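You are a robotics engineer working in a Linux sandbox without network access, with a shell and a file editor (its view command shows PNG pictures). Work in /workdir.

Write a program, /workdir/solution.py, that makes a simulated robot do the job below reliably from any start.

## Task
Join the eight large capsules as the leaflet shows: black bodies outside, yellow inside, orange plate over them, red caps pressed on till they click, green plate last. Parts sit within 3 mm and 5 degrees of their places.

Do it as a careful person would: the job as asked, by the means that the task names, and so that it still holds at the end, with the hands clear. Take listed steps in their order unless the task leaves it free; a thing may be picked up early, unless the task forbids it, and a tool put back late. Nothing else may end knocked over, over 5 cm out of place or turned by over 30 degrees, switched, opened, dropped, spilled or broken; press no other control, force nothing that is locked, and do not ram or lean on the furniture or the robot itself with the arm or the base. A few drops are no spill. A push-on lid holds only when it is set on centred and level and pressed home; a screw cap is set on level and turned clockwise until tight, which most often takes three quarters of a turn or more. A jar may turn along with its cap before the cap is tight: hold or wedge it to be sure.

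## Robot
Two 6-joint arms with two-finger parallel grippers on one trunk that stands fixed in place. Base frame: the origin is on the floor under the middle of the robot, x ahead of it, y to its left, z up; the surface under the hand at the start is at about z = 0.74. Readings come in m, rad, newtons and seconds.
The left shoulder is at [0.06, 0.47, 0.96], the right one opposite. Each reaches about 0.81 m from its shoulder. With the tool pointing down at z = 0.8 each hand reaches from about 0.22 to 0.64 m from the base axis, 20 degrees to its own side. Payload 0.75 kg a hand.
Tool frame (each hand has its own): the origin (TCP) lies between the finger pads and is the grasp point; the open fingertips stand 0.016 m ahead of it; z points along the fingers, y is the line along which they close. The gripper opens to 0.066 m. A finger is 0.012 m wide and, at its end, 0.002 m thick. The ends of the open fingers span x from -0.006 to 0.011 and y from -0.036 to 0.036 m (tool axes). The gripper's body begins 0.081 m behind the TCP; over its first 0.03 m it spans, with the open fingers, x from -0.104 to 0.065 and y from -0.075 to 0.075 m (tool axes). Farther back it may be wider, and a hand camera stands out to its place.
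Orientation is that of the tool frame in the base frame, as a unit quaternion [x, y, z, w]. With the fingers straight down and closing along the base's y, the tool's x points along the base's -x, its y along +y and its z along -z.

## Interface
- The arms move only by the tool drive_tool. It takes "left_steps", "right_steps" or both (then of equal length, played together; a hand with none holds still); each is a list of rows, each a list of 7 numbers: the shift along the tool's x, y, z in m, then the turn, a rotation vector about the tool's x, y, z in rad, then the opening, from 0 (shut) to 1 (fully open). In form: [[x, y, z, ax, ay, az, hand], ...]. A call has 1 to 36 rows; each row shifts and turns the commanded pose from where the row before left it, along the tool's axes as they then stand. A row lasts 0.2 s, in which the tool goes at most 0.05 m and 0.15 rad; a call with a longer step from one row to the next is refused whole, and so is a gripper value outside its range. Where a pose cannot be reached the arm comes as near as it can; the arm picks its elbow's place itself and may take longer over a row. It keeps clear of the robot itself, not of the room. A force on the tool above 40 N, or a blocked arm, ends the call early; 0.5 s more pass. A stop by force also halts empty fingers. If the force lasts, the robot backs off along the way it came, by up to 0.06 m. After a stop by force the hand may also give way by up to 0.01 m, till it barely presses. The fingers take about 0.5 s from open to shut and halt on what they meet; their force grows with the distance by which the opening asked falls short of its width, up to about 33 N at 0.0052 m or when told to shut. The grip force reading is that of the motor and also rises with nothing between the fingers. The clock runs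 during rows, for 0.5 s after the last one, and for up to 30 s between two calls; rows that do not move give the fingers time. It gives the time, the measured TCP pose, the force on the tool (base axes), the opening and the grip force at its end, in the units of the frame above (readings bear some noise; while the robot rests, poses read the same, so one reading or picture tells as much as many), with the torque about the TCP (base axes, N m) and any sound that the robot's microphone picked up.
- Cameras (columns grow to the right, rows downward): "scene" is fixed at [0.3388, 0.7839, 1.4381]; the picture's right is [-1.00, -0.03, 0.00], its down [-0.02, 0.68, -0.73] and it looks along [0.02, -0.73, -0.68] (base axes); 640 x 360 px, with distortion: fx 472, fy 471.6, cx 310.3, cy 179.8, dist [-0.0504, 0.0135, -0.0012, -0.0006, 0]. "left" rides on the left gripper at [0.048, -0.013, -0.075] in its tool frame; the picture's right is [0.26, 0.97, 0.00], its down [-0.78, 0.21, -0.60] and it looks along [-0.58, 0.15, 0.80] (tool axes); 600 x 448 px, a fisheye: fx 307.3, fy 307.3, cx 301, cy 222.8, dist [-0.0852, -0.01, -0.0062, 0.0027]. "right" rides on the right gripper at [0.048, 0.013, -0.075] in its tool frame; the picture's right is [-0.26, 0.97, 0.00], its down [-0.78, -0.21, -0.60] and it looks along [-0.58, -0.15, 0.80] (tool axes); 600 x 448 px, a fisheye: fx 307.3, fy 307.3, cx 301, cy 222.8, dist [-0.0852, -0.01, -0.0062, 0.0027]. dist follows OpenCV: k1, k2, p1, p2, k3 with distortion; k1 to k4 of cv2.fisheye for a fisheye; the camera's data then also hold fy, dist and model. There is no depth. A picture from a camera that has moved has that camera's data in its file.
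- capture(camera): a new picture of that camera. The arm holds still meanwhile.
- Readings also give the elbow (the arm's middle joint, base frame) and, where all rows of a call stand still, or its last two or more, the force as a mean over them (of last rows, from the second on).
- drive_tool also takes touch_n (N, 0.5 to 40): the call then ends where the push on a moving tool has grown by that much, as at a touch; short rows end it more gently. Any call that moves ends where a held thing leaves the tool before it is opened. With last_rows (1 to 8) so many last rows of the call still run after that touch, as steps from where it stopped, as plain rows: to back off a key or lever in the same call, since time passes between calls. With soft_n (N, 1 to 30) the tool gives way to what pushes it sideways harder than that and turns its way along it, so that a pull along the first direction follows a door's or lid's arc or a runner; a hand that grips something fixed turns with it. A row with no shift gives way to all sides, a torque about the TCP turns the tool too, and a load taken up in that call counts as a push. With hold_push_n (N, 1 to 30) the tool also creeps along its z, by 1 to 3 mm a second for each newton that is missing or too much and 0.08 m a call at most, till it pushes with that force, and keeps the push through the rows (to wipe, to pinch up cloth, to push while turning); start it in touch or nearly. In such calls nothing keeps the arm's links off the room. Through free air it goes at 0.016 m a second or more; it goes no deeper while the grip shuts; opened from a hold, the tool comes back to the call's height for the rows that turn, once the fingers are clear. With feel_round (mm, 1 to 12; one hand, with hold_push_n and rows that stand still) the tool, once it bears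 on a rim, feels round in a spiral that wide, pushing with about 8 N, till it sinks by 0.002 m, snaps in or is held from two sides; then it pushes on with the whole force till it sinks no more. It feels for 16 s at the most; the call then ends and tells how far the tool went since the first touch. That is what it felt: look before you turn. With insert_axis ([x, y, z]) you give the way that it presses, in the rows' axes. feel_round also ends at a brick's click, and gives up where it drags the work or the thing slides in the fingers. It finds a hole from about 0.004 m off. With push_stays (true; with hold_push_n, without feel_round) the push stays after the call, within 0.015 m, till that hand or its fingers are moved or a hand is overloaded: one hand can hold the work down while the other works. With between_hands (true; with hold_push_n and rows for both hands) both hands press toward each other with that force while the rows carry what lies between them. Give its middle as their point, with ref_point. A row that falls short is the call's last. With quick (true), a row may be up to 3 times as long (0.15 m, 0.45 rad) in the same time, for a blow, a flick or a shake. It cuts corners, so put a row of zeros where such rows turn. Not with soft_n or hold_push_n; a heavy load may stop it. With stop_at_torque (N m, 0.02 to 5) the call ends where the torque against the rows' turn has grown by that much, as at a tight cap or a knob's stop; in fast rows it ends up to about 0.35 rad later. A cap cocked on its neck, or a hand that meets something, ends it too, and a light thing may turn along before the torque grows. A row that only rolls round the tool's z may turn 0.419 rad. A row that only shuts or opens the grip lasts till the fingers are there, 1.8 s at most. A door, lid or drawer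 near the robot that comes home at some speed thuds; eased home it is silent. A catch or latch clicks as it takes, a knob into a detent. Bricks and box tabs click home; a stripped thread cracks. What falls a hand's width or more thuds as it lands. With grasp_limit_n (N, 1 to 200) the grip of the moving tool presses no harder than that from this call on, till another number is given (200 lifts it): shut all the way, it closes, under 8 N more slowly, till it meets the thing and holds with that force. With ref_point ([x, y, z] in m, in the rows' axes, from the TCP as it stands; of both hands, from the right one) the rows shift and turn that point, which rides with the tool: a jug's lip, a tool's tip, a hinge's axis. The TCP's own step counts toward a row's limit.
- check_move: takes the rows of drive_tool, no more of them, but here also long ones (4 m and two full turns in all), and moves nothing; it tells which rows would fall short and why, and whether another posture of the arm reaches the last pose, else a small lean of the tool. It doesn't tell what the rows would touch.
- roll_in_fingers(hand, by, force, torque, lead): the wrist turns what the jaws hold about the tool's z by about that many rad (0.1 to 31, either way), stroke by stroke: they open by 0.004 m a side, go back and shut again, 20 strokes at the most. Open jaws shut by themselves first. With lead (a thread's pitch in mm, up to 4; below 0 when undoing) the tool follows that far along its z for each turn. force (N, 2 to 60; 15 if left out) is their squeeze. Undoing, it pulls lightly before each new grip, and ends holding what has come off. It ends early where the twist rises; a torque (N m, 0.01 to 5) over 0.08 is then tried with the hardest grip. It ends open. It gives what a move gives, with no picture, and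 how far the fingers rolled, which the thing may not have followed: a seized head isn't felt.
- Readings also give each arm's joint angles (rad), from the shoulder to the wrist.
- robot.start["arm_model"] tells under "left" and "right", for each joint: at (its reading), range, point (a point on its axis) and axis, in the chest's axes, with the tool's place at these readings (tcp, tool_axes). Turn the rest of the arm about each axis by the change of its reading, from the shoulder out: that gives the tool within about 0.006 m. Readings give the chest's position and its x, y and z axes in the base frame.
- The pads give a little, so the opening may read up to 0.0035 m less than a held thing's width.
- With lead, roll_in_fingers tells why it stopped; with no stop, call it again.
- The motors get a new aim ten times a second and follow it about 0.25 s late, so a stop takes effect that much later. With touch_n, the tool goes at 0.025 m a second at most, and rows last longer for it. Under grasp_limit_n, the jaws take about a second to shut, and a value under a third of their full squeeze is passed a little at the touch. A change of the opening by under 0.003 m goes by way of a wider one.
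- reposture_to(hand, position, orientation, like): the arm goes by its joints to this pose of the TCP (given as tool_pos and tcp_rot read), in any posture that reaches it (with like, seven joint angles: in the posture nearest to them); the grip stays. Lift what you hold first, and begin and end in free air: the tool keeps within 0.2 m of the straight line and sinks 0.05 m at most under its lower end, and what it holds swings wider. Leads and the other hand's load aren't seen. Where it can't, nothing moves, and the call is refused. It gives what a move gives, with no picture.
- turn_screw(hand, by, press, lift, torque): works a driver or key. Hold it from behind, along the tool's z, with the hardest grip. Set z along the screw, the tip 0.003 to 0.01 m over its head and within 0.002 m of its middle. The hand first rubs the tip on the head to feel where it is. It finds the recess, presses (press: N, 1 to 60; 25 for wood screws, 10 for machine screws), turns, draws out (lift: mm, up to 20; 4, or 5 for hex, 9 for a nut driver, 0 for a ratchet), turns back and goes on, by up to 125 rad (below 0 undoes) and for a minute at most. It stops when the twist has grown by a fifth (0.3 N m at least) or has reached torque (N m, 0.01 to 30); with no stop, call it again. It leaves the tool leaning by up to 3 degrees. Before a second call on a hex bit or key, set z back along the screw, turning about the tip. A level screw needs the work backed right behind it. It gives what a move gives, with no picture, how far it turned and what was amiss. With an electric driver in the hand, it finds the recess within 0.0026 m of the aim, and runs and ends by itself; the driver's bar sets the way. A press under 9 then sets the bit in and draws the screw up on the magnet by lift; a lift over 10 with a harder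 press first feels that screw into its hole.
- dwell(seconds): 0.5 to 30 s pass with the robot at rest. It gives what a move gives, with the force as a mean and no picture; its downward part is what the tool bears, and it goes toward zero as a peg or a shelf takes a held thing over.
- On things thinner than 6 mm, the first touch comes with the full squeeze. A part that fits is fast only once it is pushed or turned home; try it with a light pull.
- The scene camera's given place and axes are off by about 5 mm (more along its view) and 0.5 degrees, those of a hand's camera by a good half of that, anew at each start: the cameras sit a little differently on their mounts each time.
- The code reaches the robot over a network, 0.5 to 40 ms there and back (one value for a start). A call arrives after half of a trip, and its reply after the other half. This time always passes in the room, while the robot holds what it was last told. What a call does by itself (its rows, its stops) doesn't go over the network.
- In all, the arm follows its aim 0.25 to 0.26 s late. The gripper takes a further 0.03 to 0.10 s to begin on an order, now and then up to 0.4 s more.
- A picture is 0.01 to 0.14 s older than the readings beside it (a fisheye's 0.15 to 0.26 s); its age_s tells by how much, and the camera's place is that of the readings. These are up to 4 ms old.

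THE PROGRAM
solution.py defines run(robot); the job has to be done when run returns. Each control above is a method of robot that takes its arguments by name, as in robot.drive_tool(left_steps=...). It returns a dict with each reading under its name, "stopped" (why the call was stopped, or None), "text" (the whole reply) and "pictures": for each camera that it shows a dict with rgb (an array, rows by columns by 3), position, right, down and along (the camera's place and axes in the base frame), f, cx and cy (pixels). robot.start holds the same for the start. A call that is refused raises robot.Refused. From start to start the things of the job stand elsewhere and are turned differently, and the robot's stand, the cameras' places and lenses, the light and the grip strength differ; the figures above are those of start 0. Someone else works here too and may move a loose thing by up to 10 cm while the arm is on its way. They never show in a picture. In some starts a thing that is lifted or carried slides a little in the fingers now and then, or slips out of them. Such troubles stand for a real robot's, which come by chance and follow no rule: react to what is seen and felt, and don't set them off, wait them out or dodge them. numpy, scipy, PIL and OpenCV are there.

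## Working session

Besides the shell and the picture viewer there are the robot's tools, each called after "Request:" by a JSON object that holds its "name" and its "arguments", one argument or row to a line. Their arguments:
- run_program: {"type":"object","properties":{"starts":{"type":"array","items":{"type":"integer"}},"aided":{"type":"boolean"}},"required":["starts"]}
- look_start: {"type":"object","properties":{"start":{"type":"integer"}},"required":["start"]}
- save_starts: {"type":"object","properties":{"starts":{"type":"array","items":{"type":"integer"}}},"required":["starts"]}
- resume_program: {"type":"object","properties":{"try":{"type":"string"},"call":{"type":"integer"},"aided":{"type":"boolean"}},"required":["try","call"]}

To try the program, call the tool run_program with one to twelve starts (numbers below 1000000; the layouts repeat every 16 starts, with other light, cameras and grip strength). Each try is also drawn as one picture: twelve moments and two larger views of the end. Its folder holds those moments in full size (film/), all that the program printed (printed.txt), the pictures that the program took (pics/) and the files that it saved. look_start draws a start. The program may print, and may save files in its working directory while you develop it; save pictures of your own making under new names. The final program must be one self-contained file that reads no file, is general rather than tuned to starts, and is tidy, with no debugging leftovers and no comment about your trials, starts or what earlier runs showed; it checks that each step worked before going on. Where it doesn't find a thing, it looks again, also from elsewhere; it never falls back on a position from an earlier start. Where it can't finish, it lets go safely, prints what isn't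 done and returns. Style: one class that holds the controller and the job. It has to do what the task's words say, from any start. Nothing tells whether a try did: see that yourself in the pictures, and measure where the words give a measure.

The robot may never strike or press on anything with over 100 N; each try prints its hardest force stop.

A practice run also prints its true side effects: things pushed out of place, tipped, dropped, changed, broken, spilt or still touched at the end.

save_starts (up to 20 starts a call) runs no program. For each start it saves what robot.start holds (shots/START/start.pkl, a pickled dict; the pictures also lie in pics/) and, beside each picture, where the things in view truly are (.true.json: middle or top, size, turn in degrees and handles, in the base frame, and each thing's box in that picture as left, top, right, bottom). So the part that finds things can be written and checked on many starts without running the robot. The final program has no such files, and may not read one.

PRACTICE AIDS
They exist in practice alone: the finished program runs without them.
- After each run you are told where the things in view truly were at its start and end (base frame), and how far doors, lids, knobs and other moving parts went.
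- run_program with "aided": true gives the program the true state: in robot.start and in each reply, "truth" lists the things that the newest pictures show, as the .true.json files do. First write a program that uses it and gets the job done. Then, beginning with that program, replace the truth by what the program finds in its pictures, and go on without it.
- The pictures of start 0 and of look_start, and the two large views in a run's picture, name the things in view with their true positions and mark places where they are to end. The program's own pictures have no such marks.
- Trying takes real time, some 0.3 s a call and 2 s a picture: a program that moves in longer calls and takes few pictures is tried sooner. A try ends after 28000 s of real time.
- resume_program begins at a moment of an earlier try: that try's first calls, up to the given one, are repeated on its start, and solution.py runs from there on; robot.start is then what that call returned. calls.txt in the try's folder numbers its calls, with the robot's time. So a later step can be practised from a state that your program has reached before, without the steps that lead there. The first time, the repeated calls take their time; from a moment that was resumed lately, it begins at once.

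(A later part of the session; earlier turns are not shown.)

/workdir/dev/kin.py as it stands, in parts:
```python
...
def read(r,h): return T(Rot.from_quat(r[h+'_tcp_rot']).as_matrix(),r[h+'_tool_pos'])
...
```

View /workdir/v/a.png

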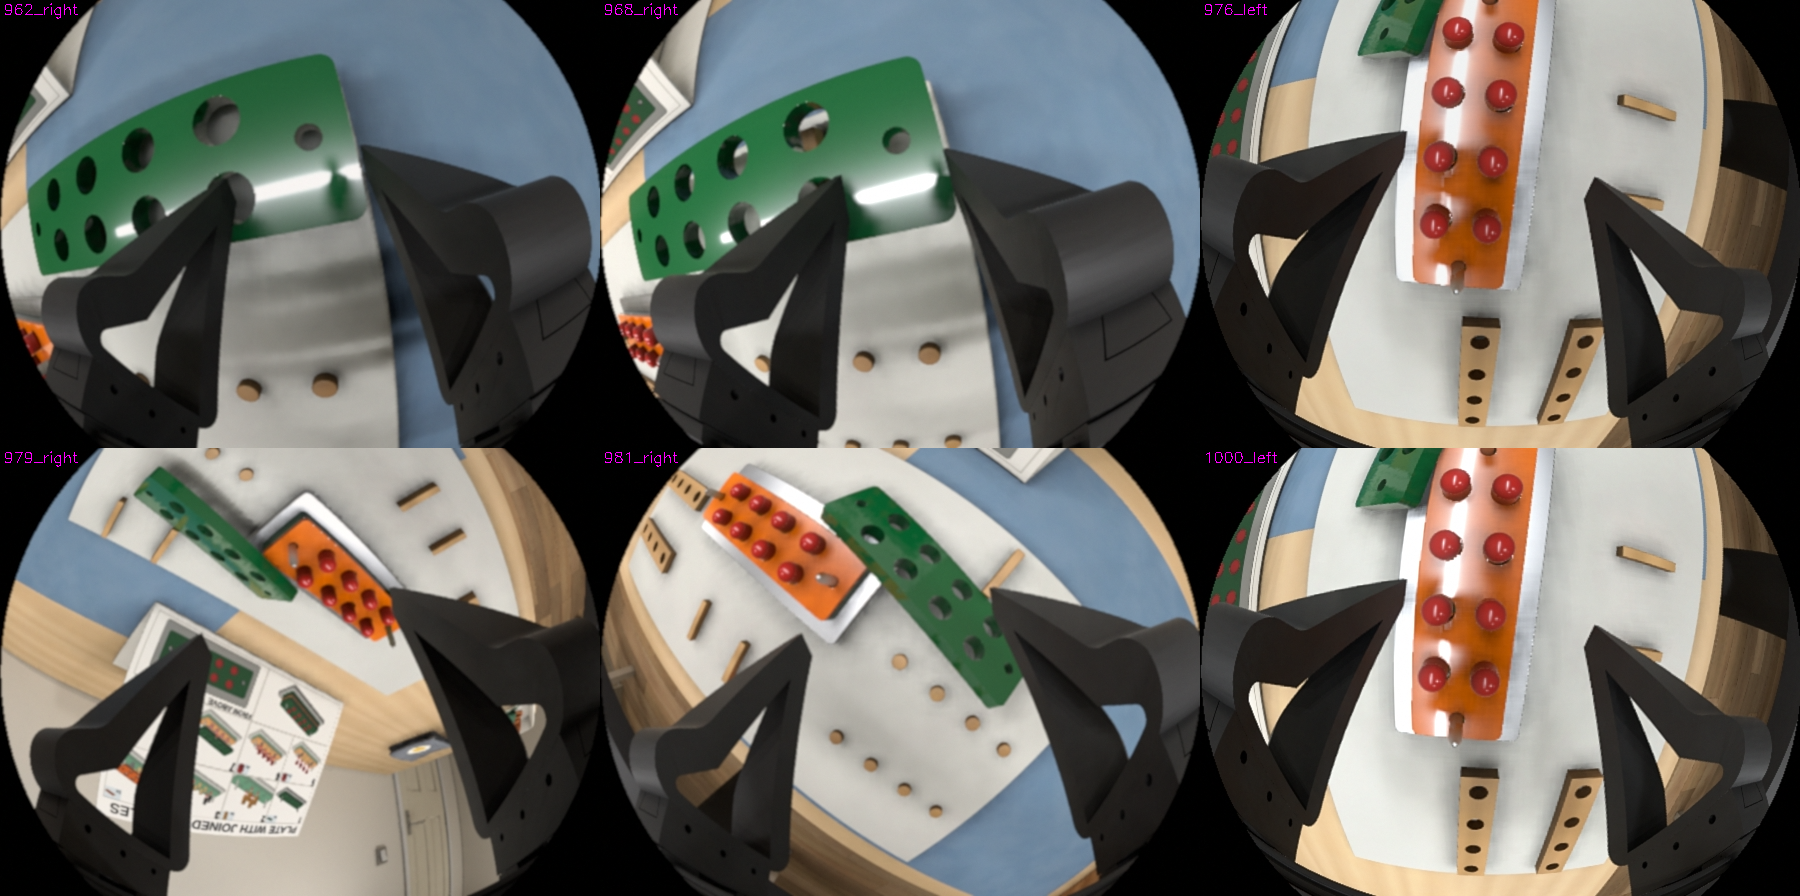

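```bash
cd /workdir && cmp solution.py dev/fallback_044.py && echo identical && python3 -c "import ast;ast.parse(open('solution.py').read());print('parses')" && wc -l solution.py && grep -nE "open\(|pickle|imread|imwrite|np\.load|np\.save|truth|json" solution.py | head; grep -nE "^class |^def run" solution.py; grep -niE "#.*(trial|start [0-9]|earlier run|debug)" solution.py | head
```

```text
identical
parses
1930 solution.py
872:class CapsuleJob:
1929:def run(robot):
```

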